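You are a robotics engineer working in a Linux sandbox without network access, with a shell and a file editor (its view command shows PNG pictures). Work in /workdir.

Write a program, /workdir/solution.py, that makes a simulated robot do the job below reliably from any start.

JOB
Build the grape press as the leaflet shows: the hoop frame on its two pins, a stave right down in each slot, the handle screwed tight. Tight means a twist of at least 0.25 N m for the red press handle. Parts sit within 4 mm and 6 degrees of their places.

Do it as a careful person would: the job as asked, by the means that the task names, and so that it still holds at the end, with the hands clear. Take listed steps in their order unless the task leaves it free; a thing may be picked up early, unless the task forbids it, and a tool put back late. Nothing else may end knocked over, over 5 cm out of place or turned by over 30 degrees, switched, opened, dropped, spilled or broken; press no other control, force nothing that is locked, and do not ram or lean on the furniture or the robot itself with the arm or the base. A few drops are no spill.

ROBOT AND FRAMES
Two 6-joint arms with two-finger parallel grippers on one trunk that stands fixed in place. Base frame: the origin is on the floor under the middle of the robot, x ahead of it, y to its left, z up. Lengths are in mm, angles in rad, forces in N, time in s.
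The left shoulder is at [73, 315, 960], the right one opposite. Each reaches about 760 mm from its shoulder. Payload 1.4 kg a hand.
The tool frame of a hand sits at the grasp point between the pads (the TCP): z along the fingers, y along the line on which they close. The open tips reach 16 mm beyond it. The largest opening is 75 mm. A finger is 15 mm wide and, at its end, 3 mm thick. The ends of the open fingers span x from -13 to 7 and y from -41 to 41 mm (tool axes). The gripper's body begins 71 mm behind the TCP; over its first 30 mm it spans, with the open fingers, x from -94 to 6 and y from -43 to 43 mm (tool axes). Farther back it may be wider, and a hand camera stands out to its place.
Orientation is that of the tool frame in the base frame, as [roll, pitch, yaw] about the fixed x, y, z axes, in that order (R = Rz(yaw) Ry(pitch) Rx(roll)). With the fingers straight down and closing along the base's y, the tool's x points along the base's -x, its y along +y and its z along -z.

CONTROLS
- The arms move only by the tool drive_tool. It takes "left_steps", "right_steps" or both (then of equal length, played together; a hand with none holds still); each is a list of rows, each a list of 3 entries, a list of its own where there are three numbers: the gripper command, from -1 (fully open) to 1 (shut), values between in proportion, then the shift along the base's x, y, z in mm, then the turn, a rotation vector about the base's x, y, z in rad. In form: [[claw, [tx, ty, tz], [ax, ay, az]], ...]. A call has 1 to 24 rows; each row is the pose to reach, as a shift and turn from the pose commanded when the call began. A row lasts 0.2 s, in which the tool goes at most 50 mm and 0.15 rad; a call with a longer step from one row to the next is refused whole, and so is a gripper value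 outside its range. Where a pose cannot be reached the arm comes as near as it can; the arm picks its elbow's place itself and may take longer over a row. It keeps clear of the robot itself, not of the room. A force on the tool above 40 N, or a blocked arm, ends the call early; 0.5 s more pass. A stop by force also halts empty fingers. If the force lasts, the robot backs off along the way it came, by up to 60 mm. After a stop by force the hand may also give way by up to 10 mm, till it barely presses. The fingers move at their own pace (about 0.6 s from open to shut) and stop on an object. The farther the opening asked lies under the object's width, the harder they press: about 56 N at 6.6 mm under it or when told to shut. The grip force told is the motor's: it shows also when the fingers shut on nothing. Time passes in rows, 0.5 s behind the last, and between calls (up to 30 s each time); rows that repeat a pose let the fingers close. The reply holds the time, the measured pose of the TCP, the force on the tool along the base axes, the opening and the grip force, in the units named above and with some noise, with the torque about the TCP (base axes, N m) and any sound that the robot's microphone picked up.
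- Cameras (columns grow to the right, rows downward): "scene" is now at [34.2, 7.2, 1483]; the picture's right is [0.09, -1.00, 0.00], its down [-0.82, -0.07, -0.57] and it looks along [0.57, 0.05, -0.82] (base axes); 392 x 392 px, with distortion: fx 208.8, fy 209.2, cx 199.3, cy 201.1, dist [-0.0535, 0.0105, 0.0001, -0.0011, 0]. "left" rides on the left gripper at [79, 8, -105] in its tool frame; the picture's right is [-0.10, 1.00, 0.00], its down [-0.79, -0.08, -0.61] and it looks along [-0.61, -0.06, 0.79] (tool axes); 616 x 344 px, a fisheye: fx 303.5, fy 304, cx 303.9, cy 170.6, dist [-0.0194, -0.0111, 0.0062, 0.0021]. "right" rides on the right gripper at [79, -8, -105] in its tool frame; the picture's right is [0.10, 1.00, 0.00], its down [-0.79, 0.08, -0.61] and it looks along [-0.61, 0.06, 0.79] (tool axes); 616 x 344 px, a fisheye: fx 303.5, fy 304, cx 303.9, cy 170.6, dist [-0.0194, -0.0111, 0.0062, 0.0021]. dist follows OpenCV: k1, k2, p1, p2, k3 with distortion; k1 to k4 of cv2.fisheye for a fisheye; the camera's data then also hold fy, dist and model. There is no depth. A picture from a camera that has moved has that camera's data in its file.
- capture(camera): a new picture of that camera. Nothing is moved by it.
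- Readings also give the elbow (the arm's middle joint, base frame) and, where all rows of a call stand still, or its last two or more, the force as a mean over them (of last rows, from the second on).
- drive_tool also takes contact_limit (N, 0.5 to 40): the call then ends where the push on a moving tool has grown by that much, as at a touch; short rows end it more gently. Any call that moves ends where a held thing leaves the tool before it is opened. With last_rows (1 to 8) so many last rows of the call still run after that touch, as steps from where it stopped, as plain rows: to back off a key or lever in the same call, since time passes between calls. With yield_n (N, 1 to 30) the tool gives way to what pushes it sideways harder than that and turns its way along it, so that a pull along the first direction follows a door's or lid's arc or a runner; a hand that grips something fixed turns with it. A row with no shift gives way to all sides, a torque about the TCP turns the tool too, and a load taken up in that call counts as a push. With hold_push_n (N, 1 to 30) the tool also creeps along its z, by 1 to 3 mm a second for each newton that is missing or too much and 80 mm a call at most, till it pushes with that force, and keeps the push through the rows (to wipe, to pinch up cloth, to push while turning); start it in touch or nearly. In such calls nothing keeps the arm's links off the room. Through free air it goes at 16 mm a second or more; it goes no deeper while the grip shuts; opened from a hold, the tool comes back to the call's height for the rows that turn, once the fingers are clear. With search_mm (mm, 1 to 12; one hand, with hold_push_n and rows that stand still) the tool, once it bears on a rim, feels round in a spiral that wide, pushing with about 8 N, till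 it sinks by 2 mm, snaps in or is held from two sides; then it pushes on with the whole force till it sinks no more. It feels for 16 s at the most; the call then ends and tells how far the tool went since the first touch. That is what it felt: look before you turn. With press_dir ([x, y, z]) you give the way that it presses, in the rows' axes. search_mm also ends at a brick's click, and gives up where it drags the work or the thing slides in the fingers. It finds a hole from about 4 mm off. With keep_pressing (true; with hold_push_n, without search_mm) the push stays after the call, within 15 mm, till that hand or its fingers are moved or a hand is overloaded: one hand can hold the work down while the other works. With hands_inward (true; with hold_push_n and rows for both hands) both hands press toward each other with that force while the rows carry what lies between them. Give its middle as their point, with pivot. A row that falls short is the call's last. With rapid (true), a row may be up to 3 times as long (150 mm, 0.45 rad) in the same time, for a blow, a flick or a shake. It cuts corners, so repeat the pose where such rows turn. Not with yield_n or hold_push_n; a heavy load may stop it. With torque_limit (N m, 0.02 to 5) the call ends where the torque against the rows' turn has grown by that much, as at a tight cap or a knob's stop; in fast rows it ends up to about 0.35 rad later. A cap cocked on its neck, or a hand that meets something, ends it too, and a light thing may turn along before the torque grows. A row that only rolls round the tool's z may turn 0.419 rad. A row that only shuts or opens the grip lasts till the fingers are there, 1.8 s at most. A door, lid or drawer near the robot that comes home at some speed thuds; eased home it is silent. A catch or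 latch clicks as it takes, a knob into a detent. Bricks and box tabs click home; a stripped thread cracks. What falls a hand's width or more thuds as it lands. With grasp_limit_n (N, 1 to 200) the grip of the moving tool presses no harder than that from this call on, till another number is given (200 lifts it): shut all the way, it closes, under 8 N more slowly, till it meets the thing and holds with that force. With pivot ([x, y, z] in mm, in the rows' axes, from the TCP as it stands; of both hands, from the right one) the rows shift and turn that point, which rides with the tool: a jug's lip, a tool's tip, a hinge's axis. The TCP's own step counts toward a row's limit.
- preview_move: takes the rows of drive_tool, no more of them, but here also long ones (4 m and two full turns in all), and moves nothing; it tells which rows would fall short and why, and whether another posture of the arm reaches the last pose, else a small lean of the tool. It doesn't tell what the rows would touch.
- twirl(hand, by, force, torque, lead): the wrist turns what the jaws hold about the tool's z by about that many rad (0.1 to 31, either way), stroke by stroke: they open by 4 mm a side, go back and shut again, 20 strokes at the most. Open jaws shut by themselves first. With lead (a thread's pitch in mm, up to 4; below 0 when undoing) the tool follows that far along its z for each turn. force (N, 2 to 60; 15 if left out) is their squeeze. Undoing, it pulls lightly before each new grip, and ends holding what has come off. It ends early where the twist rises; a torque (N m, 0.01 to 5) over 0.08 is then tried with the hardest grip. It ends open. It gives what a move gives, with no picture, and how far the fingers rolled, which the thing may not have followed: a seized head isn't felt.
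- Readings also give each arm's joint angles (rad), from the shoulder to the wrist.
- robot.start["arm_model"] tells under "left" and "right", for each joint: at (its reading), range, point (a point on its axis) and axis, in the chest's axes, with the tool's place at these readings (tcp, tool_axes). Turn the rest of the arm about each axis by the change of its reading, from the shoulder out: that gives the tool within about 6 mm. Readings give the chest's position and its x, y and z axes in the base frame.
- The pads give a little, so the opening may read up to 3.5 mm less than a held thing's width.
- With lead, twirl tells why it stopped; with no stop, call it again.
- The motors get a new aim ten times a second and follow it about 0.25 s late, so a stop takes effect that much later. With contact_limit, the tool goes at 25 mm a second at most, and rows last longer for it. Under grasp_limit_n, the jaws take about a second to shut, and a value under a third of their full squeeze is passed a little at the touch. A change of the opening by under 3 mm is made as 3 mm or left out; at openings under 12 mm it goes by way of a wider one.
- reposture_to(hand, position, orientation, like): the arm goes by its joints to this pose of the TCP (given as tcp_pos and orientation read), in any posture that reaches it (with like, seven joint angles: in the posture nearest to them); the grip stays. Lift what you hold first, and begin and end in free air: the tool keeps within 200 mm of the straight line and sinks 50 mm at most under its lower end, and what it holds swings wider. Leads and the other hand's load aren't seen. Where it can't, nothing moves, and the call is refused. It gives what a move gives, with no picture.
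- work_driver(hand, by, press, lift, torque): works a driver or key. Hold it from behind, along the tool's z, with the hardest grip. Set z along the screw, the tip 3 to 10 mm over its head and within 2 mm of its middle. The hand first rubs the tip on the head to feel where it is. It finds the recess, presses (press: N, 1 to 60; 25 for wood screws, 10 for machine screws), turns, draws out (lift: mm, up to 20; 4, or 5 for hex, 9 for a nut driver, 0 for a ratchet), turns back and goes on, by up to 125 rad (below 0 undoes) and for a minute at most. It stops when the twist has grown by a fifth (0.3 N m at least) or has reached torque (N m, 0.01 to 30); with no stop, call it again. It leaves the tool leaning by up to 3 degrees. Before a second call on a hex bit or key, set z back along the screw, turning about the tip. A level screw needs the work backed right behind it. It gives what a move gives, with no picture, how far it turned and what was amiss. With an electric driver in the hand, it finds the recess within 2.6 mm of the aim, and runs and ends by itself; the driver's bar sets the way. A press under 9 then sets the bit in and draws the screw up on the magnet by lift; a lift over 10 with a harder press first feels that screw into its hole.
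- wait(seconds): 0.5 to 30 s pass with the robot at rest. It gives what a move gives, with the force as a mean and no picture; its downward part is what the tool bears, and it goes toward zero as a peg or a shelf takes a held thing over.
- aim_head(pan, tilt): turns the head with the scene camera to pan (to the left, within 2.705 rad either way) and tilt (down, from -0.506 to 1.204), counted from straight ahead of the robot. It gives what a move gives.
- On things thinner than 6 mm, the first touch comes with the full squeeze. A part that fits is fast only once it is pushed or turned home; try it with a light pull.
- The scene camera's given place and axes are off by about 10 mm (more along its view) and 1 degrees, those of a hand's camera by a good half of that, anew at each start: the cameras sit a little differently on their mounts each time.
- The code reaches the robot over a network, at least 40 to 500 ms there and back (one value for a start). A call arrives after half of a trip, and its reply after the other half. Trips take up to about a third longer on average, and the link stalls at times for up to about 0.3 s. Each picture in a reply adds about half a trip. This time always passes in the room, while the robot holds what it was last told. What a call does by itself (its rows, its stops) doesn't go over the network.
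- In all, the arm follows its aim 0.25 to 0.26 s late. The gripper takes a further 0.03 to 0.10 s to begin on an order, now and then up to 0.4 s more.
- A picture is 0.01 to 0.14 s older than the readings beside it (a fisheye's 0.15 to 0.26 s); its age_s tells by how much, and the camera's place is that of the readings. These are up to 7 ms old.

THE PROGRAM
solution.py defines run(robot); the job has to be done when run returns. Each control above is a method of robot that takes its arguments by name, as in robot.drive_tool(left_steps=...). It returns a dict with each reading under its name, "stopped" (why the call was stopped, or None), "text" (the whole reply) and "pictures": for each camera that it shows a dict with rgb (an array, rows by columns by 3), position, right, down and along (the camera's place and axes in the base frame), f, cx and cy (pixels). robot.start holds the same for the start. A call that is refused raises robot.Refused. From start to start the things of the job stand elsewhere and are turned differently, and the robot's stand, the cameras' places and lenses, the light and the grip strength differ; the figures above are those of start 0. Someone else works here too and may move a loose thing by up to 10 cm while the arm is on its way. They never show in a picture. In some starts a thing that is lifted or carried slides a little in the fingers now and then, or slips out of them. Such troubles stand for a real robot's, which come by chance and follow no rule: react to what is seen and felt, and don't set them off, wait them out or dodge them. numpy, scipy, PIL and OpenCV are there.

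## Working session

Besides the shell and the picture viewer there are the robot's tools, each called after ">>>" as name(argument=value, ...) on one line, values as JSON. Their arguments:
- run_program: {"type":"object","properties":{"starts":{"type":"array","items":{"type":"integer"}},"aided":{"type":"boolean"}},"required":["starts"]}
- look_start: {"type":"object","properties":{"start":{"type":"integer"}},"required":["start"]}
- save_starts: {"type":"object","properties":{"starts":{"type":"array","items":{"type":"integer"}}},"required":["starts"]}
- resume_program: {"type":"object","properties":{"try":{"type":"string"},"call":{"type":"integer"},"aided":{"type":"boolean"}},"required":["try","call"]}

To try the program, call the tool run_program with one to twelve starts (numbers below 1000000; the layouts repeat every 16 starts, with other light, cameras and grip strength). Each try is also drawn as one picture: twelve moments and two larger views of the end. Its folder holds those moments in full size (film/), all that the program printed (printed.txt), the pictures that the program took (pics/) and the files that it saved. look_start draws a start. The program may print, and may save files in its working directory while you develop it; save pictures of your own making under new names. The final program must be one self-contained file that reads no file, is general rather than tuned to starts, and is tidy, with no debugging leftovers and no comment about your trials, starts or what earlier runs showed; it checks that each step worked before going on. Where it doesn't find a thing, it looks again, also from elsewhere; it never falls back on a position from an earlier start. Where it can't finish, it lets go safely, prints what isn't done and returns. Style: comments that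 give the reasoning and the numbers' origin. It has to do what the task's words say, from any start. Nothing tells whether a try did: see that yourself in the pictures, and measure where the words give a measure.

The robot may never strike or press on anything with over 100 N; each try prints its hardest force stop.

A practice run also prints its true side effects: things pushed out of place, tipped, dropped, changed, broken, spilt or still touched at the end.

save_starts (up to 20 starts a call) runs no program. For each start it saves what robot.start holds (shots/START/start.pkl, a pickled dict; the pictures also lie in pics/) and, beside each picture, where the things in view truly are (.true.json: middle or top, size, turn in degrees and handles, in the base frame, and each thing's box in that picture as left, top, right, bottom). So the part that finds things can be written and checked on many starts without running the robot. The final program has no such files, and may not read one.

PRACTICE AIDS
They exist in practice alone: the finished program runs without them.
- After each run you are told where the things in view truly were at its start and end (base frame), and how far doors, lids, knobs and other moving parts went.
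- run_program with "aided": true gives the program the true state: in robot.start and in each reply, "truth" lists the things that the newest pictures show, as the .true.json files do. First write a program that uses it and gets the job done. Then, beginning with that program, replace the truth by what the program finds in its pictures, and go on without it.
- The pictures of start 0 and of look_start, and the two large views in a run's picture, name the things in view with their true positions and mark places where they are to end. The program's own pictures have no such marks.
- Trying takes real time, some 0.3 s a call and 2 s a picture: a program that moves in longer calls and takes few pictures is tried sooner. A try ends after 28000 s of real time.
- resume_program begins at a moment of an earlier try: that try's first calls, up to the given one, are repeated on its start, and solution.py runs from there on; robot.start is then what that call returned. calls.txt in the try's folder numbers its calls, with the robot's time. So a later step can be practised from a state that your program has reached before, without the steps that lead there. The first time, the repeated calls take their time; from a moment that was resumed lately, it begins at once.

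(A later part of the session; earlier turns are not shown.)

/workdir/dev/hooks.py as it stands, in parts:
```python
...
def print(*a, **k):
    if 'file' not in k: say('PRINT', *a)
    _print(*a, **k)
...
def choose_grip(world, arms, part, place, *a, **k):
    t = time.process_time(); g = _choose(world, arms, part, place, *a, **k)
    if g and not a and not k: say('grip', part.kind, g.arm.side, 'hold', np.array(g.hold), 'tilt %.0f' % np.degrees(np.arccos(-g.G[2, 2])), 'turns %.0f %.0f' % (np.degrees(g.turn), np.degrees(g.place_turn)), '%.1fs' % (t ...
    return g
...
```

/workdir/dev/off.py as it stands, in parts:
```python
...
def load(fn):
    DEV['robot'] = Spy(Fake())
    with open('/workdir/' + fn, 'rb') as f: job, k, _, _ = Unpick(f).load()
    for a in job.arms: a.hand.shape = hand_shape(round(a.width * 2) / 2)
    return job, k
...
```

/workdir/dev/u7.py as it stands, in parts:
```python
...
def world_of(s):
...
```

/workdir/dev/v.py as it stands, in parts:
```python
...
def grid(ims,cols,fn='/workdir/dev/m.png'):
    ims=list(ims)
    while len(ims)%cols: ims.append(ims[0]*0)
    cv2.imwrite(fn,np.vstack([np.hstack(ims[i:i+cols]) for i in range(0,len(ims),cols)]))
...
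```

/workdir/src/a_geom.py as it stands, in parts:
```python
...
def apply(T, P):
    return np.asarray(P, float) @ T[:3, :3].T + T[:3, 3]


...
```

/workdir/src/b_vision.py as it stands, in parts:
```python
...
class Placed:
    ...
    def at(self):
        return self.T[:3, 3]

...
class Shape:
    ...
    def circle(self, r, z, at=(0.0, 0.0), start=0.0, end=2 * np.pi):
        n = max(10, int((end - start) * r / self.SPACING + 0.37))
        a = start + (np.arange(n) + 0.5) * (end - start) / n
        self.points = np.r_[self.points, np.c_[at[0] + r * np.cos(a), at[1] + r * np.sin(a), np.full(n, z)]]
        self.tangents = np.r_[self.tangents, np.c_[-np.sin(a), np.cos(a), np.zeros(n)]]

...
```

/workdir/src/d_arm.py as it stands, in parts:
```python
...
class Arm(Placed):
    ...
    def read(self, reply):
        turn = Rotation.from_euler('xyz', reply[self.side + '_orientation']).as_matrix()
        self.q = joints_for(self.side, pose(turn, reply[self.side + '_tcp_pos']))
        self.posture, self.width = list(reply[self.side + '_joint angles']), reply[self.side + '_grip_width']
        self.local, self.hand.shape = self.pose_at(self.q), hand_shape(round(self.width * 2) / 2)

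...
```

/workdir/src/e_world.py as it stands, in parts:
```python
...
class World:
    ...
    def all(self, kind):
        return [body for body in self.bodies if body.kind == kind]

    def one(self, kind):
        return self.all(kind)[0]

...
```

```bash
cd /workdir && cat src/b_vision.py; cat dev/u7.py dev/w.py
```

```text
# ----------------------------------------------------------------------------------------------
# Pictures, and fitting of known shapes to their edges
# ----------------------------------------------------------------------------------------------

class Placed:
    """Something with a pose T. It may ride on a parent, and a fit that is under way shifts it by step."""

    def place(self, T, parent=None):
        self.parent, self.step = parent, np.zeros(6)
        self.local = T.copy() if parent is None else inv(parent.T) @ T

    @property
    def T(self):
        T = self.local if self.parent is None else self.parent.T @ self.local
        return moved(T, self.step) if self.step.any() else T

    @property
    def at(self):
        return self.T[:3, 3]

    @property
    def yaw(self):
        return bearing(self.T[:3, 0])

    def rides_on(self, other):
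        return self is other or (self.parent is not None and self.parent.rides_on(other))

    def slopes(self):
        """The steps per unit of its errors. These are a step in the parent's axes."""
        return np.eye(6) if self.parent is None else np.kron(np.eye(2), self.parent.T[:3, :3])

    def correct(self, change):
        self.local = moved(self.local, change)


class View(Placed):
    """One picture with its lens. T is the camera's pose (columns: right, down, along)."""

    def __init__(self, pic, teal=None):
        self.rgb = np.ascontiguousarray(pic['rgb'])
        self.focal = np.array([pic['f'], pic.get('fy', pic['f'])], float)
        self.centre = np.array([pic['cx'], pic['cy']], float)
        self.dist = np.asarray(pic['dist'], float)
        self.fisheye = pic.get('model') == 'fisheye'
        u, _, vt = np.linalg.svd(np.c_[pic['right'], pic['down'], pic['along']])
        self.given = pose(u @ vt, pic['position'])
        self.place(self.given)
        # A root of the intensity shows the edges of the dark frame as well as those of pale wood.
        self.soft = cv2.GaussianBlur(self.rgb.astype(np.float32), (0, 0), 0.7)
        r, g, b = cv2.split(np.sqrt(self.soft + 12.0) * 20.0)
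        tone = cv2.merge([(r + g + b) / 3.0, r - g, 0.6 * ((r + g) / 2.0 - b)])
        self.gx = cv2.Sobel(tone, cv2.CV_32F, 1, 0, ksize=3, scale=0.125)
        self.gy = cv2.Sobel(tone, cv2.CV_32F, 0, 1, ksize=3, scale=0.125)
        logs = np.log(self.soft + 10.0)
        self.colour = np.dstack([logs[..., 0] - logs[..., 1], logs[..., 1] - logs[..., 2], self.soft[..., 1]])
        self.teal = self.table_colour(teal)
        self.stuff = self.stuff_maps()

    def table_colour(self, known):
        """The table top's (log red/green, log green/blue, green): the white balance for all else."""
        colour = self.colour[4::6, 4::6].reshape(-1, 3)
        colour = colour[colour[:, 2] > 70.0]
        # Nothing else in the room is nearly as poor in red as the table top.
        limit = np.percentile(colour[:, 0], 5) + 0.05 if known is None else known[0] + 0.04
        top = colour[colour[:, 0] < limit]
        if len(top) < 60:
            return known if known is not None else np.array([-0.17, 0.07, 160.0])
        return np.median(top, 0) if known is None else np.r_[known[:2], np.median(top[:, 2])]

    def stuff_maps(self):
        """For each material, how much each pixel looks like it (0 to 1).

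        Against the table, the two log ratios rise by about (0.6, 0.55) on wood, (1.4, 0) on red paint,
        (0.4, 1) on brass and (0.3, 0.1) on bare steel; the dark parts are less than half as bright."""
        bright = self.colour[..., 2] / self.teal[2]
        # Sunlight bleaches the top: where it is 1.5 times as bright, its first ratio is 0.15 higher.
        warm = self.colour[..., 0] - self.teal[0] - 0.15 * ramp(bright, 1.0, 1.5)
        yellow = self.colour[..., 1] - self.teal[1]
        red = ramp(warm - yellow, 0.35, 0.75) * ramp(warm, 0.4, 0.8)
        wood = ramp(warm + yellow, 0.4, 0.75) * ramp(yellow, 0.12, 0.3) * (1 - red)
        plain = (1 - red) * (1 - wood)
        grey = ramp(warm, 0.08, 0.22)
        maps = {'red': red, 'wood': wood, 'brass': wood * ramp(yellow - warm, -0.3, 0.1),
                'steel': grey * plain * ramp(bright, 0.15, 0.35) * ramp(bright, 1.4, 1.1),
                'iron': np.maximum(ramp(bright, 0.55, 0.35), ramp(warm, 0.04, 0.14) * ramp(bright, 1.0, 0.75)) * plain,
                'black': ramp(bright, 0.7, 0.4) * plain, 'table': (1 - grey) * ramp(bright, 0.3, 0.5)}
        return {name: m.astype(np.float32) for name, m in maps.items()}

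    def lens(self, X):
        """Pixels of points given in the camera's own axes."""
        k = self.dist
        if self.fisheye:
            r = np.hypot(X[..., 0], X[..., 1]) + 1e-9
            t = np.minimum(np.arctan2(r, X[..., 2]), 1.5)
            t2 = t * t
            xy = X[..., :2] * (t * (1 + t2 * (k[0] + t2 * (k[1] + t2 * (k[2] + t2 * k[3])))) / r)[..., None]
        else:
            z = np.maximum(X[..., 2], 1.0)
            a, b = X[..., 0] / z, X[..., 1] / z
            r2 = a * a + b * b
            g = 1 + r2 * (k[0] + r2 * (k[1] + r2 * k[4]))
            xy = np.stack([a * g + 2 * k[2] * a * b + k[3] * (r2 + 2 * a * a),
                           b * g + k[2] * (r2 + 2 * b * b) + 2 * k[3] * a * b], -1)
        return xy * self.focal + self.centre

    def project(self, P):
        return self.lens(apply(inv(self.T), P))

    def rays(self, uv):
        """Unit directions, in the base frame, of the given pixels."""
        K = np.array([[self.focal[0], 0, self.centre[0]], [0, self.focal[1], self.centre[1]], [0, 0, 1]])
        uv = np.asarray(uv, float).reshape(-1, 1, 2)
        xy = (cv2.fisheye.undistortPoints if self.fisheye else cv2.undistortPoints)(uv, K, self.dist)
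        return unit(np.c_[xy.reshape(-1, 2), np.ones(len(uv))]) @ self.T[:3, :3].T

    def on_level(self, uv, z):
        d = self.rays(uv)
        return self.at + d * ((z - self.at[2]) / np.minimum(d[:, 2], -1e-3))[:, None]

    def inside(self, uv, margin=3.0):
        h, w = self.rgb.shape[:2]
        ok = (uv[..., 0] > margin) & (uv[..., 0] < w - 1 - margin) & (uv[..., 1] > margin) & (uv[..., 1] < h - 1 - margin)
        if self.fisheye:  # the lens's circle ends a little over 310 px from the centre
            ok &= np.linalg.norm(uv - self.centre, axis=-1) < 300.0
        return ok

    def edge_strength(self, uv, normal):
        """Change of tone across the normals at the pixels, less a share of the change along them."""
        gx, gy = lookup(self.gx, uv), lookup(self.gy, uv)
        nx, ny = normal[..., :1], normal[..., 1:]
        across = np.linalg.norm(gx * nx + gy * ny, axis=-1)
        along = np.linalg.norm(gy * nx - gx * ny, axis=-1)
        return np.maximum(across - 0.7 * along, 0.0)


def lookup(image, uv):
    """Interpolated values of an image at an array of pixels."""
    flat = np.asarray(uv, np.float32).reshape(-1, 2)
    n = len(flat)
    grid = np.zeros((n // 1024 + 1, 1024, 2), np.float32)  # remap takes only a 2D map of bounded size
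    grid.reshape(-1, 2)[:n] = flat
    out = cv2.remap(image, grid, None, cv2.INTER_LINEAR, borderMode=cv2.BORDER_REPLICATE)
    return out.reshape((-1,) + image.shape[2:])[:n].reshape(uv.shape[:-1] + image.shape[2:])


class Shape:
    """A part as the camera sees it: sharp edges, outlines of round stretches, and convex solids that hide."""
    SPACING = 3.0  # mm between the points that stand for an edge
    PLANES = 12    # faces of each solid; fewer are padded

    def __init__(self, stuff, levels=None, turns=(0.0,), crowded=False):
        """For find: two heights at which the footprint shows, the yaws to try, and whether it stands among others."""
        self.stuff, self.levels, self.turns, self.crowded = stuff, levels, turns, crowded
        self.points, self.tangents = np.zeros((0, 3)), np.zeros((0, 3))
        self.rounds, self.balls = [], []
        self.solids, self.corners = np.zeros((0, self.PLANES + 2, 4)), []

    def line(self, a, b):
        a, b = np.asarray(a, float), np.asarray(b, float)
        n = max(1, int(np.linalg.norm(b - a) / self.SPACING + 0.37))
        self.points = np.r_[self.points, a + (b - a) * ((np.arange(n) + 0.5) / n)[:, None]]
        self.tangents = np.r_[self.tangents, np.tile(unit(b - a), (n, 1))]

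    def loop(self, corners):
        for a, b in zip(corners, np.roll(corners, -1, 0)):
            self.line(a, b)

    def circle(self, r, z, at=(0.0, 0.0), start=0.0, end=2 * np.pi):
        n = max(10, int((end - start) * r / self.SPACING + 0.37))
        a = start + (np.arange(n) + 0.5) * (end - start) / n
        self.points = np.r_[self.points, np.c_[at[0] + r * np.cos(a), at[1] + r * np.sin(a), np.full(n, z)]]
        self.tangents = np.r_[self.tangents, np.c_[-np.sin(a), np.cos(a), np.zeros(n)]]

    def solid(self, corners):
        self.corners.append(np.asarray(corners, float))
        self.box = np.array([extreme(np.concatenate(self.corners), 0) for extreme in (np.min, np.max)])
        planes = ConvexHull(self.corners[-1]).equations
        planes = planes[np.unique(np.round(planes * [50, 50, 50, 1] + 0.123), axis=0, return_index=True)[1]]
        self.solids = np.r_[self.solids, np.resize(planes, (1, self.PLANES + 2, 4))]

    def prism(self, outline, z0, z1, edges=True):
        low, high = (np.c_[outline, np.full(len(outline), z)] for z in (z0, z1))
        self.solid(np.r_[low, high])
        if edges:
            self.loop(low)
            self.loop(high)
            for a, b in zip(low, high):
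                self.line(a, b)

    def cone(self, r0, z0, r1, z1, at=(0.0, 0.0), rims=(True, True), hides=True):
        """An upright cylinder or cone."""
        self.rounds.append((np.array([at[0], at[1], z0]), np.array([at[0], at[1], z1]), r0, r1))
        for wanted, r, z in zip(rims, (r0, r1), (z0, z1)):
            if wanted:
                self.circle(r, z, at)
        if hides:
            a = np.arange(self.PLANES) * 2 * np.pi / self.PLANES
            self.solid(np.concatenate([np.c_[at[0] + r * np.cos(a), at[1] + r * np.sin(a), np.full(len(a), z)]
                                       for r, z in ((r0, z0), (r1, z1))]))

    def edges_from(self, eye):
        """Edge points and their directions for a camera at eye (in the shape's own frame)."""
        points, tangents = [self.points], [self.tangents]
        for a, b, r0, r1 in self.rounds:
            length = np.linalg.norm(b - a)
            axis = (b - a) / length
            height = (eye - a) @ axis
            off = eye - a - height * axis
            away = np.linalg.norm(off) + 1e-9
            cos = (r0 + (r1 - r0) * height / length) / away
            if abs(cos) < 0.97:
                n = max(1, int(length / self.SPACING + 0.37))
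                for side in (-1, 1):
                    out = (cos * off + side * np.sqrt(1 - cos * cos) * np.cross(axis, off)) / away
                    p, q = a + r0 * out, b + r1 * out
                    points.append(p + (q - p) * ((np.arange(n) + 0.5) / n)[:, None])
                    tangents.append(np.tile(unit(q - p), (n, 1)))
        for middle, r in self.balls:
            sight = unit(eye - middle)
            u = unit(np.cross(sight, [1.0, 0.0, 1e-3]))
            v = np.cross(sight, u)
            a = np.linspace(-2.2, 2.2, 13)[:, None] + (np.pi / 2 if v @ (middle * [1, 1, 0]) > 0 else -np.pi / 2)
            points.append(middle + r * (np.cos(a) * u + np.sin(a) * v))
            tangents.append(np.cos(a) * v - np.sin(a) * u)
        return np.concatenate(points), np.concatenate(tangents)

    def hides(self, eye, points, grow):
        """Which points lie behind the solids (grown by grow mm), all in the shape's own frame."""
        hidden = np.zeros(len(points), bool)
        rays = (points - eye).astype(np.float32)
        for planes in self.solids.astype(np.float32):
            room = (grow - planes[:, :3] @ eye - planes[:, 3]).astype(np.float32)
            rate = rays @ planes[:, :3].T
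            t = room / np.where(np.abs(rate) < 1e-6, 1e-6, rate)
            enter = np.where(rate < -1e-6, t, 0.0).max(1)
            leave = np.where(rate > -1e-6, t, 1.0).min(1)
            hidden |= enter < np.minimum(leave, 1.0)
        return hidden

    def distance(self, points):
        """How far points lie outside the solids; beside an edge it tells a little less than the truth."""
        return np.min(np.max(self.solids[:, :, :3] @ points.T + self.solids[:, :, 3:], 1), 0)


class Body(Placed):
    """A shape at a pose. A fit leaves in it how many of its edge points were in sight, and the share that matched."""

    def __init__(self, kind, shape, T, parent=None):
        self.kind, self.shape, self.seen, self.match = kind, shape, 0, 0.0
        self.place(T, parent)

    def outline(self, view):
        """The pixels of the body's solids, each as a convex polygon."""
        to_camera = inv(view.T) @ self.T
        solids = [apply(to_camera, corners) for corners in self.shape.corners]
        return [cv2.convexHull(np.clip(view.lens(X), -2e3, 2e3).round().astype(np.int32)) for X in solids if X[:, 2].min() > 5.0]


def doubt(across, up, tilt_deg, turn_deg):
    """The covariance of a step."""
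    return np.diag(np.maximum(np.r_[across, across, up, np.radians([tilt_deg, tilt_deg, turn_deg])], 1e-5) ** 2)


def carried(covariance, lever):
    """The covariance of a step, told for a point that lies lever away."""
    H = np.eye(6)
    H[:3, 3:] = np.cross(np.eye(3), lever).T
    return H @ covariance @ H.T


def visible_edges(view, body, screens):
    """The edge points of a body that the camera has in sight, and their directions (body's frame)."""
    T, camera = body.T, view.at
    eye = apply(inv(T), camera)
    points, tangents = body.shape.edges_from(eye)
    keep = view.inside(view.project(apply(T, points))) & (np.abs(np.sum(unit(points - eye) * tangents, 1)) < 0.97)
    points, tangents = points[keep], tangents[keep]
    for screen in [body] + [other for other in screens if other is not body]:
        if len(points):
            to_screen = inv(screen.T)
            start, ends = apply(to_screen, camera), apply(to_screen @ T, points)
            low, high = screen.shape.box
            if np.all(np.minimum(start, ends.min(0)) < high) and np.all(np.maximum(start, ends.max(0)) > low):
                keep = ~screen.shape.hides(start, ends, 1.0 if screen.kind == 'hand' and screen is not body else -0.4)
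                points, tangents = points[keep], tangents[keep]
    return points, tangents


def image_normals(view, T, points, tangents):
    uv = view.project(apply(T, points))
    d = unit(view.project(apply(T, points + 0.5 * tangents)) - uv + 1e-12)
    return uv, np.stack([-d[..., 1], d[..., 0]], -1)


def pixel_slopes(view, P, normal, pivot):
    """The pixels of the points P, and how far they move along their normals per step about the pivot."""
    uv = view.project(P + 0.1 * np.eye(4, 3, -1)[:, None])
    slope = np.sum((uv[1:] - uv[0]) * normal, -1).T / 0.1
    return uv[0], np.c_[slope, np.cross(P - pivot, slope)]


def outlines(view, bodies, screens):
    """The bodies' visible outlines: for each point its material, place, and the way out in the picture."""
    found = []
    for body in bodies:
        points, tangents = visible_edges(view, body, screens)
        if len(points):
            T = body.T
            uv, normal = image_normals(view, T, points, tangents)
            rays = view.rays(np.r_[uv - 2.0 * normal, uv + 2.0 * normal])
            hit = np.zeros(len(rays), bool)
            for alike in (other for other in bodies if other.shape.stuff == body.shape.stuff):
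                back = inv(alike.T)
                hit |= alike.shape.hides(apply(back, view.at), apply(back, view.at + 3000.0 * rays), 0.3)
            side, P = 1.0 * hit[:len(uv)] - hit[len(uv):], apply(T, points)
            found += [(body.shape.stuff, P[k], normal[k] * side[k]) for k in np.flatnonzero(side)]
    return found


def search(view, bodies, screens, covariance, tries=1000):
    """Coarse step before fit: shifts the first body (the others ride on it) within its doubt so that each
    outline has its material inside and not outside. Returns that contrast, up to 1."""
    rng = np.random.default_rng(0)
    found = outlines(view, bodies, screens)
    if len(found) < 8:
        return 0.0
    stuffs, P, normal = (np.array(column) for column in zip(*found[::len(found) // 160 + 1]))
    pivot, root = bodies[0].at, np.linalg.cholesky(covariance)
    best, width = np.zeros((1, 6)), 1.0
    for gap in (4.0, 3.0, 2.0, 1.5):
        draws = best[rng.integers(len(best), size=tries)] + rng.normal(size=(tries, 6)) * width
        draws[:len(best)] = best
        steps = draws @ root.T
        turns = Rotation.from_rotvec(steps[:, 3:]).as_matrix()
        uv = view.project((P - pivot) @ turns.transpose(0, 2, 1) + pivot + steps[:, None, :3])
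        contrast = np.zeros(tries)
        for stuff in sorted(set(stuffs)):
            own = stuffs == stuff
            blurred = cv2.GaussianBlur(view.stuff[stuff], (0, 0), 0.6 * gap)
            at, out = uv[:, own], gap * normal[own]
            contrast += np.sum(lookup(blurred, at - out) - lookup(blurred, at + out), 1) / len(P)
        order = np.argsort(0.003 * np.sum(draws ** 2, 1) - contrast)
        best, width = draws[order[:12]], width * 0.35
    bodies[0].step = bodies[0].step + steps[order[0]]
    return float(contrast[order[0]])


def find_edges(view, uv, normal, reach):
    """The three best edges within reach px across each point: their pixels and weights."""
    steps = np.arange(-reach - 1, reach + 1.01, 0.5)
    at = uv[:, None] + steps[:, None] * normal[:, None]
    along = np.stack([normal[:, 1], -normal[:, 0]], -1)[:, None]
    s = sum(view.edge_strength(at + k * along, normal[:, None]) for k in (-1.0, 0.0, 1.0)) / 3.0
    before, here, after = s[:, :-2], s[:, 1:-1], s[:, 2:]
    peak = np.where((here > before) & (here >= after) & (here > 1.5), here, 0.0)
    best = np.argsort(-peak, 1)[:, :3]
    before, here, after, peak = (np.take_along_axis(a, best, 1) for a in (before, here, after, peak))
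    offset = steps[1:-1][best] + np.clip(0.25 * (after - before) / np.maximum(2 * here - before - after, 1e-6), -0.3, 0.3)
    weight = peak ** 2 / (peak ** 2 + 25.0) * np.sqrt(peak / (peak[:, :1] + 1e-6))
    return uv[:, None] + offset[..., None] * normal[:, None], weight


def fit(view, bodies, screens, covariance, reach):
    """Sets the first body's step so that the bodies' edges lie on the picture's; returns the covariance that remains.

    Each edge point weighs the edges near it by strength and closeness, in a window that narrows from
    reach px to about one."""
    anchor, prior = bodies[0], np.linalg.inv(covariance)
    A = prior
    for window in ([reach] if reach > 3.5 else []) + [3.0, 2.0]:
        sights = [visible_edges(view, body, screens) for body in bodies]
        owner = np.concatenate([np.full(len(points), k) for k, (points, _) in enumerate(sights)])
        points, tangents = (np.concatenate([sight[k] @ body.T[:3, :3].T + (1 - k) * (body.at - anchor.at)
                                            for body, sight in zip(bodies, sights)]) @ anchor.T[:3, :3] for k in (0, 1))
        matched = np.zeros(len(points), bool)
        if len(points):
            uv, normal = image_normals(view, anchor.T, points, tangents)
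            found, weight = find_edges(view, uv, normal, window)
            for sigma in np.geomspace(0.55 * window, max(0.6, 0.22 * window), 5):
                uv, J = pixel_slopes(view, apply(anchor.T, points), normal, anchor.at)
                gaps = np.sum((found - uv[:, None]) * normal[:, None], -1)
                w = weight * np.exp(-0.5 * (gaps / sigma) ** 2)
                gap = np.sum(w * gaps, 1) / (w.sum(1) + 1e-9)
                # Neighbouring points err alike: each counts as good to 1.2 px only, and less where there are many.
                trust = w.sum(1) / (w.sum(1) + 0.15) / 1.2 ** 2 / (1.0 + len(points) / 150.0)
                A = prior + J.T @ (J * trust[:, None])
                anchor.step = anchor.step + np.linalg.solve(A, J.T @ (trust * gap) - prior @ anchor.step)
            matched = np.max(weight * (np.abs(gaps) < 1.0), 1) > 0.25
        for k, body in enumerate(bodies):
            body.seen = int(np.sum(owner == k))
            body.match = np.sum(matched[owner == k]) / max(body.seen, 1)
    return np.linalg.inv(A)


def track(view, bodies, screens, covariance):
    """Fits a rigid group, with a search first if its doubt spans more than a few pixels.
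    Returns the share of its edge points that match, and the covariance that remains."""
    P, tangents = bodies[0].shape.edges_from(apply(inv(bodies[0].T), view.at))
    uv, normal = image_normals(view, bodies[0].T, P, tangents)
    J = pixel_slopes(view, apply(bodies[0].T, P), normal, bodies[0].at)[1][view.inside(uv)]
    blur = np.sqrt(np.sum((J @ covariance) * J) / max(len(J), 1))
    if blur > 2.5:
        search(view, bodies, screens, covariance)
    remaining = fit(view, bodies, screens, covariance, min(2.0 + 2.0 * blur, 6.0))
    return sum(body.match * body.seen for body in bodies) / max(sum(body.seen for body in bodies), 1), remaining


def find(view, shape, screens, middle, radius, top, cell=4.0):
    """Likely poses, with scores up to 1, for a shape that stands within radius of the middle and on the top (a polygon).

    Seen on its levels, the picture shows its material over its footprint and the table around that."""
    size = np.abs(shape.box[:, :2]).max() * 1.2 + 18.0
    k, n = int(size / cell), int((radius + size) / cell)
    X, Y = np.meshgrid(middle[0] + cell * np.arange(-n, n + 1), middle[1] + cell * np.arange(-n, n + 1))
    covered = np.zeros(view.rgb.shape[:2], np.uint8)
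    for screen in screens:
        for polygon in screen.outline(view):
            cv2.fillConvexPoly(covered, polygon, 1)
    free = 1.0 - cv2.dilate(covered, np.ones((3, 3))).astype(np.float32)
    layers = np.dstack([free, view.stuff[shape.stuff], 1.0 - view.stuff['table']])
    pixels = [view.project(np.dstack([X, Y, np.full(X.shape, TABLE_Z + z)])) for z in shape.levels]
    levels = np.min([lookup(layers, uv) * view.inside(uv)[..., None] for uv in pixels], 0)
    sight, own, strange = (np.ascontiguousarray(levels[..., 0] * layer) for layer in (1.0, levels[..., 1], levels[..., 2]))
    wrong = own if shape.crowded else (2 * own + strange) / 3
    patch = np.stack(np.meshgrid(*[cell * np.arange(-k, k + 1)] * 2, [shape.levels[0]]), -1).reshape(-1, 3)
    allowed = (np.hypot(X - middle[0], Y - middle[1]) <= radius) & (depth_in(top, np.dstack([X, Y])) > 10.0)
    scores = []
    for yaw in shape.turns:
        outside = shape.distance(patch @ rot_z(yaw)).reshape(2 * k + 1, 2 * k + 1)
        inner, ring = (mask.astype(np.float32) / mask.sum() for mask in (outside < 0.0, (outside > 4.0) & (outside < 14.0)))
        seen, good, ring_seen, bad = (cv2.filter2D(layer, -1, mask) for layer, mask in
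                                      ((sight, inner), (own, inner), (sight, ring), (wrong, ring)))
        scores.append((good / (0.8 * seen + 0.2) - bad / (0.8 * ring_seen + 0.2)) * (allowed & (seen > 0.35)))
    score, turn = np.max(scores, 0), np.argmax(scores, 0)
    likely = []
    while len(likely) < 3 and score.max() > max(0.15, 0.6 * likely[0][0] if likely else 0.0):
        i = np.unravel_index(np.argmax(score), score.shape)
        likely.append((float(score[i]), upright(X[i], Y[i], TABLE_Z, shape.turns[turn[i]])))
        score[np.hypot(X - X[i], Y - Y[i]) < 22.0] = 0.0
    return likely


def depth_in(polygon, xy):
    """How far points lie inside a convex polygon."""
    sides = ConvexHull(polygon).equations
    return -np.max(np.asarray(xy)[..., :2] @ sides[:, :2].T + sides[:, 2], -1)
# reach study: for each layout, which steps can be planned with the base where it stands / pulled
exec(open('dev/w.py').read())
def world_of(s):
    tr={}
    for f in glob.glob(f'shots/{s}/pics/*.true.json'):
        j=json.load(open(f)); j=j if isinstance(j,list) else j.get('things',j)
        for t in j: tr[(t['name'],tuple(np.round(t['centre'][:2])))]=t
    class R: start=pickle.load(open(f'shots/{s}/start.pkl','rb'))
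    w=World(R)
    for a in w.arms: a.local=pose(DOWN,[0,900*np.sign(a.axis[1]),1100])
    for k,T in truth_poses(list(tr.values())): w.put(Body(k,SHAPES[k],T),T,None,np.eye(6))
    return w
if __name__=='__main__':
  w=world_of(7); base=w.one('base'); L,R=w.arms
  for b in list(w.bodies):
    if b.kind in('block','strainer','board','collar'): w.bodies.remove(b)
  for az in (15,30,45):
    out={}
    for r in range(700,380,-10):
      for yaw in (-90,):
        base.place(upright(*(R.axis+r*toward(np.radians(az)))[:2],740,np.radians(yaw)))
        for name,kind,z,yw,sl in (('str','strainer',35,0,66),('boa','board',57,0,50),('bl1','block',87,0,20),('bl2','block',105,np.pi/2,20),('col','collar',141,0,10)):
            if name in out: continue
            p=Body(kind,SHAPES[kind],upright(400,-500,740,0))
            g=choose_grip(w,[R],p,Place(base,upright(0,0,z,yw),190-z,sl,ALIKE[kind]))
            if g: out[name]=r
        base.place(upright(*(L.axis+r*toward(np.radians(-az)))[:2],740,np.radians(yaw)))
        fr=w.one('frame'); T0=fr.T
        if 'fra' not in out and choose_grip(w,[L],fr,Place(base,upright(0,0,35),155,0,BOTH_WAYS)): out['fra']=r
        for k in range(12):
            if k in out: continue
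            pl=Place(base,upright(*(68*toward(k*np.pi/6))[:2],35,k*np.pi/6+np.pi/2),92,30,BOTH_WAYS)
            if choose_grip(w,[L],w.all('stave')[0],pl): out[k]=r
    print(az,out)
import sys,pickle,json,glob,time,os
for f in sorted(glob.glob('/workdir/src/*.py')): exec(compile(open(f).read(),f,'exec'))
np.set_printoptions(precision=2,suppress=True,linewidth=200)
def rT(r,h): return pose(Rotation.from_euler('xyz',r[h+'_orientation']).as_matrix(),r[h+'_tcp_pos'])
def draw(view,bodies,screens=None,s=2,flip=True,g=0.75):
    im=cv2.resize(view.rgb[:,:,::-1],None,fx=s,fy=s,interpolation=cv2.INTER_CUBIC); im=(255*(im/255.)**g).astype(np.uint8)
    for b in bodies:
        P,_=visible_edges(view,b,screens or bodies)
        for u in view.project(apply(b.T,P)): cv2.circle(im,(int(((u[0]+.5)*s-.5)*16),int(((u[1]+.5)*s-.5)*16)),12,(0,255,0) if b.match>0.45 else (255,0,255),-1,cv2.LINE_AA,4)
    if flip and view.fisheye: im=np.ascontiguousarray(im[::-1,::-1])
    return im
def grid(ims,cols,fn='/workdir/dev/m.png'):
    ims=list(ims); h=max(i.shape[0] for i in ims); w=max(i.shape[1] for i in ims)
    ims=[cv2.copyMakeBorder(i,0,h-i.shape[0],0,w-i.shape[1],0) for i in ims]
    while len(ims)%cols: ims.append(ims[0]*0)
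    cv2.imwrite(fn,np.vstack([np.hstack(ims[i:i+cols]) for i in range(0,len(ims),cols)]))
exec('KEY='+open('/workdir/dev/v.py').read().split('KEY=')[1])
```

View /workdir/start0/pics/000_scene.png

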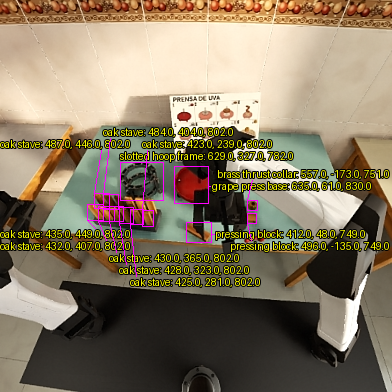

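```bash
cd /workdir && cat > dev/u9.py <<'E'
exec(open('dev/u7.py').read().split("if __name__")[0])
ims=[]
for s in range(16):
    w=world_of(s); L,R=w.arms; b=w.one('base')
    d=lambda p,a: np.linalg.norm((p.at-a.axis)[:2])
    line='%2d base(%.0f,%.0f,%.0f) L%.0f R%.0f |'%(s,*b.at[:2],np.degrees(b.yaw),d(b,L),d(b,R))
    im=np.full((420,420,3),255,np.uint8); px=lambda p:(int(210-p[1]*.28),int(330-p[0]*.28))
    for a in w.arms:
        cv2.circle(im,px(a.axis),3,(0,0,0),-1)
        for r in (520,600): cv2.circle(im,px(a.axis),int(r*.28),(200,200,200),1)
    for p in w.bodies:
        for c in p.shape.corners:
            cv2.fillConvexPoly(im,cv2.convexHull(np.array([px(q) for q in apply(p.T,c)])),{'base':(0,0,220),'frame':(60,60,60),'block':(40,120,200),'board':(90,170,230),'strainer':(160,160,160),'collar':(0,200,220),'stave':(40,160,60)}[p.kind])
        if p.kind in('base','stave'): continue
        ok=''.join(a.side[0].upper() for a in w.arms if choose_grip(w,[a],p,None))
        line+=' %s %.0f/%.0f%s'%(p.kind[:3],d(p,L),d(p,R),ok or '!!')
    st=w.all('stave'); line+=' staves L%.0f-%.0f R%.0f-%.0f'%(min(d(p,L) for p in st),max(d(p,L) for p in st),min(d(p,R) for p in st),max(d(p,R) for p in st)) if st else ''
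    cv2.putText(im,str(s),(5,25),0,.8,(0,0,0),2); ims.append(im[60:400])
    print(line,flush=True)
grid(ims,4)
E
python dev/u9.py
```

```text
Traceback (most recent call last):
  File "/workdir/dev/u9.py", line 13, in <module>
    cv2.fillConvexPoly(im,cv2.convexHull(np.array([px(q) for q in apply(p.T,c)])),{'base':(0,0,220),'frame':(60,60,60),'block':(40,120,200),'board':(90,170,230),'strainer':(160,160,160),'collar':(0,200,220),'stave':(40,160,60)}[p.kind])
                                                                                  ~~~~~~~~~~~~~~~~~~~~~~~~~~~~~~~~~~~~~~~~~~~~~~~~~~~~~~~~~~~~~~~~~~~~~~~~~~~~~~~~~~~~~~~~~~~~~~~~~~~~~~~~~~~~~~~~~~~~~~~~~~~~~~~~~~~~~~~~~~~~~~~~~^^^^^^^^
KeyError: 'rack'
```

View /workdir/dev/m.png

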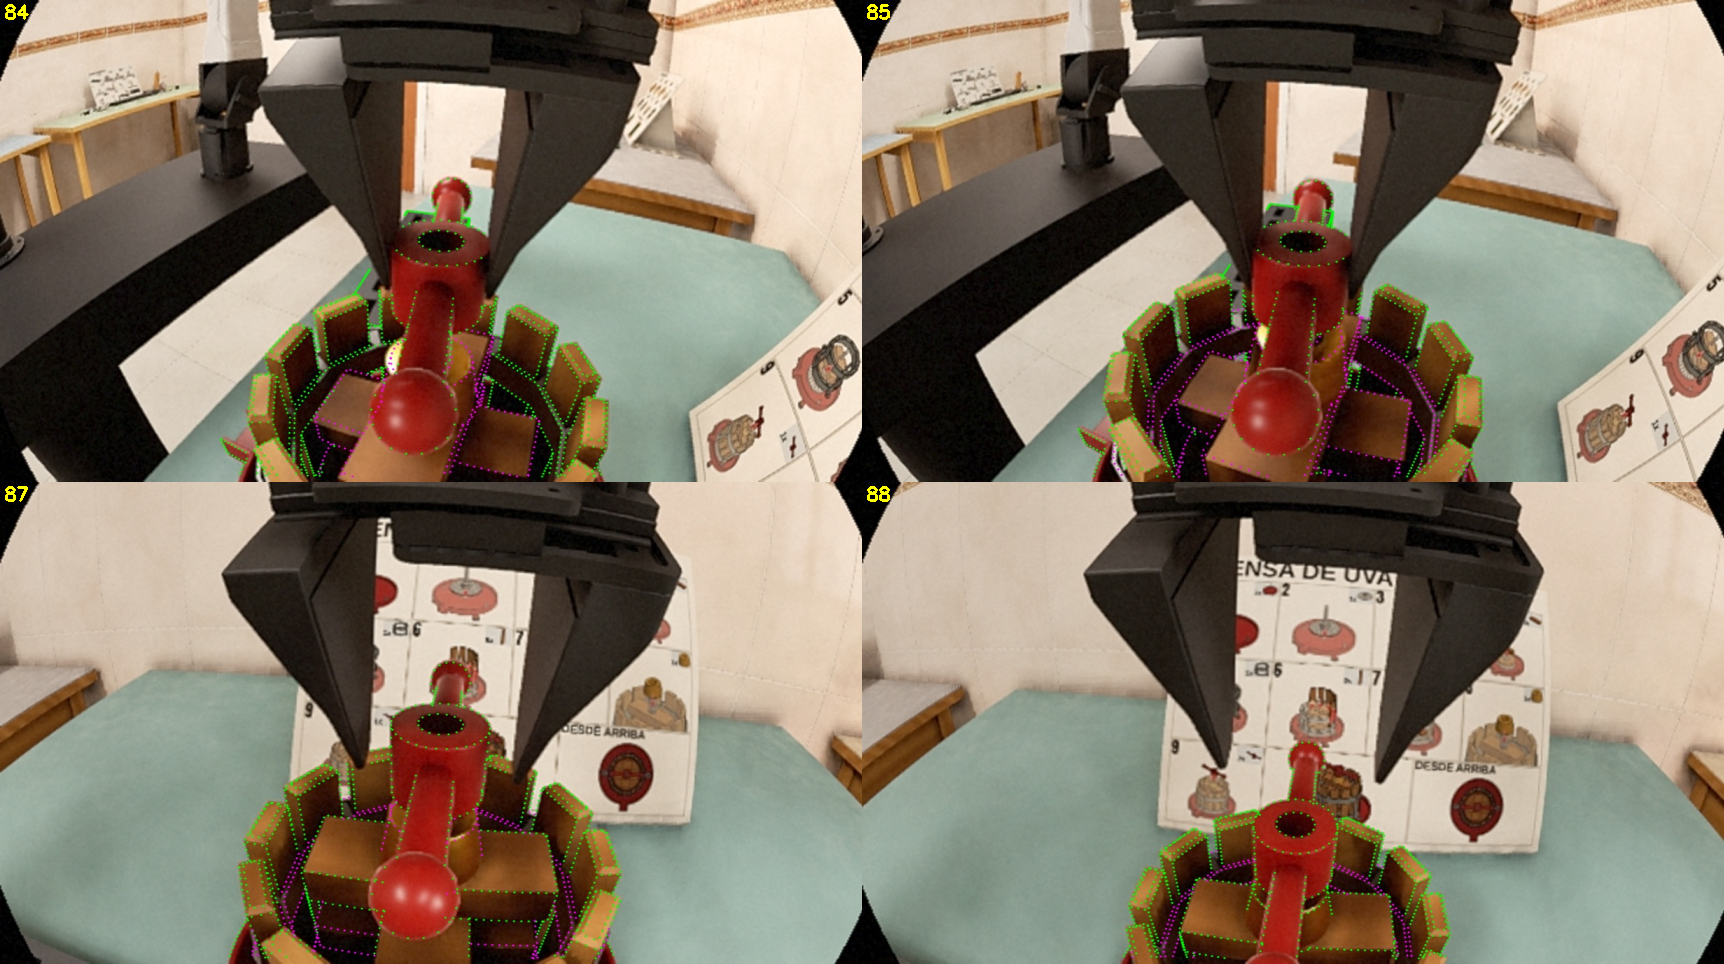

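```bash
cd /workdir && sed -i "s/'stave':(40,160,60)}/'stave':(40,160,60),'rack':(120,120,120)}/; s/if p.kind in('base','stave')/if p.kind in('base','stave','rack')/" dev/u9.py && python dev/u9.py; ls runs; ls runs/012*/ | head -30; cat dev/v.py | sed -n '/KEY=/,$p'
```

```text
 0 base(647,61,-88) L634 R689 | str 800/660R boa 950/693R blo 812/456R blo 433/495LR blo 616/466R col 686/513LR fra 570/847L staves L366-451 R650-859
 1 base(670,89,-86) L645 R723 | str 806/720!! boa 885/672R blo 690/595!! blo 611/502R blo 558/447LR col 804/509R fra 640/936L staves L420-499 R718-917
 2 base(506,51,-96) L511 R567 | str 702/515R boa 839/491R blo 337/444LR blo 591/411LR blo 518/287LR col 767/356R fra 484/779L staves L274-368 R615-828
 3 base(585,50,-92) L582 R631 | str 739/587R boa 870/614R blo 834/685!! blo 858/496R blo 675/399R col 618/499LR fra 606/886L staves L367-442 R675-877
 4 base(498,108,-86) L478 R598 | str 704/586R boa 830/564R blo 732/392R blo 535/422LR blo 471/360LR col 617/381LR fra 453/822L staves L261-377 R654-868
 5 base(570,-11,-180) L597 R586 | str 782/562R boa 982/661R blo 673/469R blo 642/403R blo 586/323LR col 516/411LR fra 545/792L staves L357-428 R589-793
 6 base(491,4,-87) L523 R527 | str 763/568R boa 845/542R blo 961/689!! blo 580/343LR blo 723/388R col 683/464R fra 506/775L staves L312-379 R582-790
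 7 base(420,57,-88) L434 R507 | str 661/497R boa 809/433R blo 564/394LR blo 562/304LR blo 510/237LR col 689/398R fra 432/770L staves L223-296 R585-793
 8 base(596,41,-92) L595 R635 | str 736/542R boa 888/567R blo 690/382LR blo 607/417R blo 517/379LR col 825/442R fra 528/808L staves L321-389 R620-824
 9 base(417,-417,-135) L802 R376 | str 1005/475R boa 1108/534R blo 872/316R blo 818/225R blo 653/194R col 944/358R fra 813/583R staves L605-667 R408-619
10 base(539,-8,-96) L570 R561 | str 756/568R boa 956/651R blo 672/448R blo 643/382R blo 553/317LR col 798/484R fra 546/808L staves L348-418 R587-792
11 base(598,-106,-98) L674 R572 | str 859/610R boa 1028/714!! blo 784/494R blo 739/438R blo 699/360R col 948/585R fra 612/750L staves L399-485 R560-759
12 base(488,-50,-90) L553 R496 | str 753/496R boa 958/602R blo 683/658!! blo 656/336R blo 447/337LR col 891/619R fra 501/716L staves L289-369 R514-726
13 base(542,58,-93) L539 R601 | str 732/557R boa 847/538R blo 613/451LR blo 567/365LR blo 459/333LR col 628/299LR fra 506/807L staves L269-344 R596-806
14 base(444,36,-93) L466 R510 | str 666/502R boa 810/487R blo 577/376LR blo 524/299LR blo 673/343R col 768/319R fra 441/758L staves L233-304 R604-808
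15 base(532,96,-96) L514 R616 | str 704/604R boa 887/607R blo 726/496R blo 587/483R blo 530/377LR col 633/331LR fra 550/867L staves L332-442 R702-912
002_start1
003_start7
004_start7
005_start7
006_start10
006_start7
007_start10
008_start13
008_start7
009_start8
010_start8
011_start16
011_start17
011_start18
011_start19
011_start20
011_start21
011_start22
011_start23
012_start25
012_start27
012_start28
013_start7
014_start7
015_start7
016_start7
017_start7
018_start7
019_start7
020_start7
021_start7
022_start7
023_start7
024_start7
025_start7
026_start7
027_start7
runs/012_start25/:
calls.txt
film
film.png
log.pkl
pics
printed.txt
solution.py

runs/012_start27/:
calls.txt
film
film.png
log.pkl
pics
printed.txt
solution.py

runs/012_start28/:
calls.txt
film
film.png
log.pkl
pics
printed.txt
solution.py
KEY={'grape press base':'base','steel strainer':'strainer','round pressing board':'board','pressing block':'block','brass thrust collar':'collar','slotted hoop frame':'frame','oak stave':'stave'}
def truth_poses(tr):
    out=[]; st=[]
    for t in tr:
        k=KEY.get(t['name'],'handle'); R=rot_z(np.radians(t['yaw'])); p=np.array([*t['centre'][:2],t['foot_top_z'][0]],float)
        if k=='base': p+=R@[0,12,0]
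        if k=='stave': st.append(p)
        else: out.append((k,pose(R,p)))
    if len(st)>=8:
        ex=unit(st[5]-st[0]); R=rot_z(np.arctan2(ex[1],ex[0])); loc=[np.array([(i%6-2.5)*42,(i//6-.5)*52,0]) for i in range(12)]
        c=np.mean([p-R@l for p,l in zip(st,loc)],0)
        out+=[('stave',pose(R,c+R@l)) for l in loc]; out.append(('rack',pose(R,[c[0],c[1],740])))
    return out
```

View /workdir/dev/m.png

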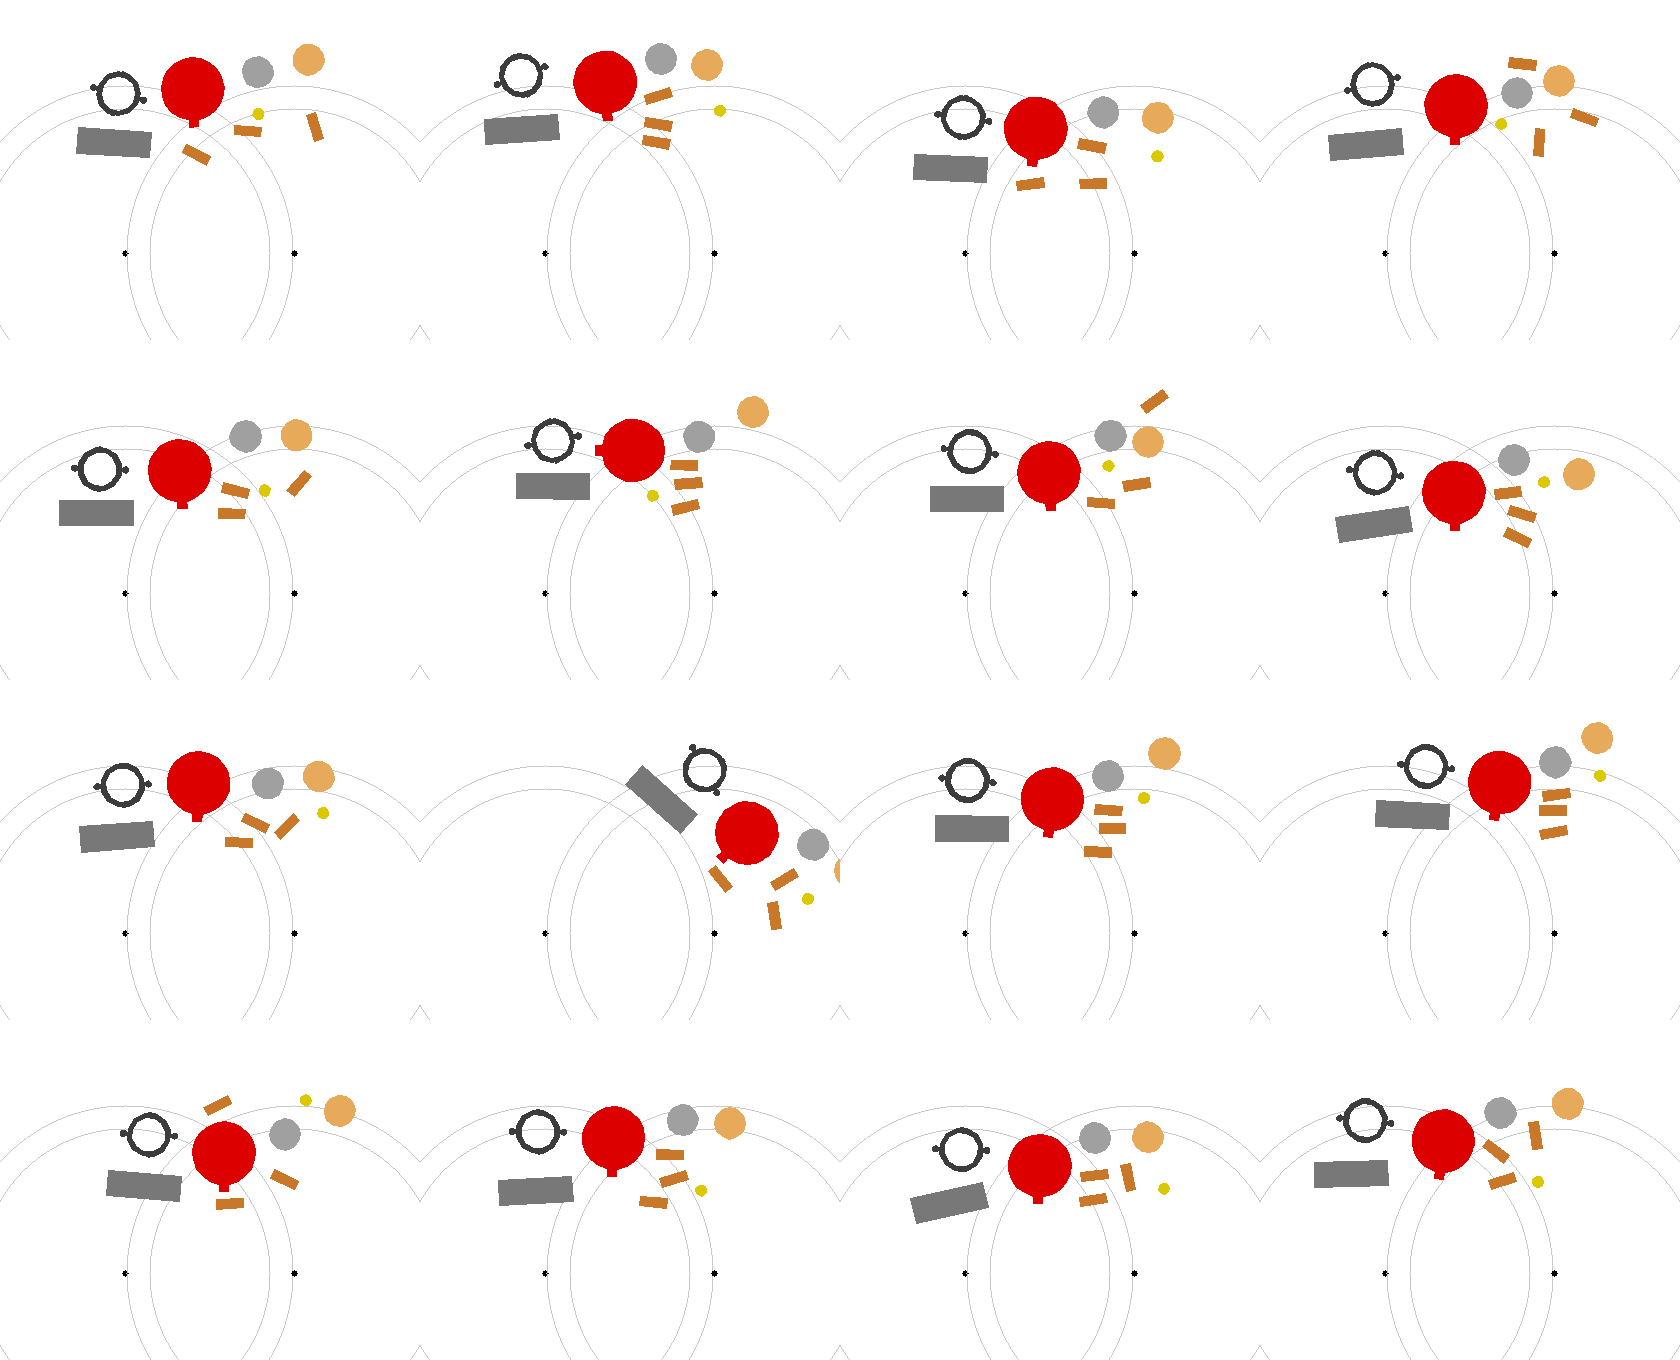

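```bash
cd /workdir && python - <<'E'
import pickle
d=pickle.load(open('runs/012_start25/log.pkl','rb'))
print(type(d), len(d)); 
for e in (d if isinstance(d,list) else [d]): print({k:(type(v).__name__ if k!='tag' else v) for k,v in e.items()})
E
ls runs/011_start16/pics; ls dev
```

```text
<class 'list'> 5
{'tag': '', 'cam': 'str', 'pic': 'dict', 'truth': 'list', 'read': 'dict'}
{'tag': '', 'cam': 'str', 'pic': 'dict', 'truth': 'list', 'read': 'dict'}
{'tag': '', 'cam': 'str', 'pic': 'dict', 'truth': 'list', 'read': 'dict'}
{'tag': '', 'cam': 'str', 'pic': 'dict', 'truth': 'list', 'read': 'dict'}
{'tag': '', 'cam': 'str', 'pic': 'dict', 'truth': 'list', 'read': 'dict'}
000_left.json
000_left.png
000_right.json
000_right.png
000_scene.json
000_scene.png
004_scene.json
004_scene.png
006_left.json
006_left.png
009_left.json
009_left.png
013_right.json
013_right.png
015_right.json
015_right.png
D.pkl
b.sh
ba.py
cam.py
hooks.py
kin.py
lay.py
m.png
m1.png
m2.png
mont.py
off.py
ov.py
par.py
plot.py
rec.pkl
sheet.py
t1.py
t2.py
t3.py
t4.py
t5.py
t6.py
t7.py
tri.py
u1.py
u2.py
u3.py
u4.py
u5.py
u6.py
u7.py
u9.py
v.py
w.py
x.sh
xlib.py
```

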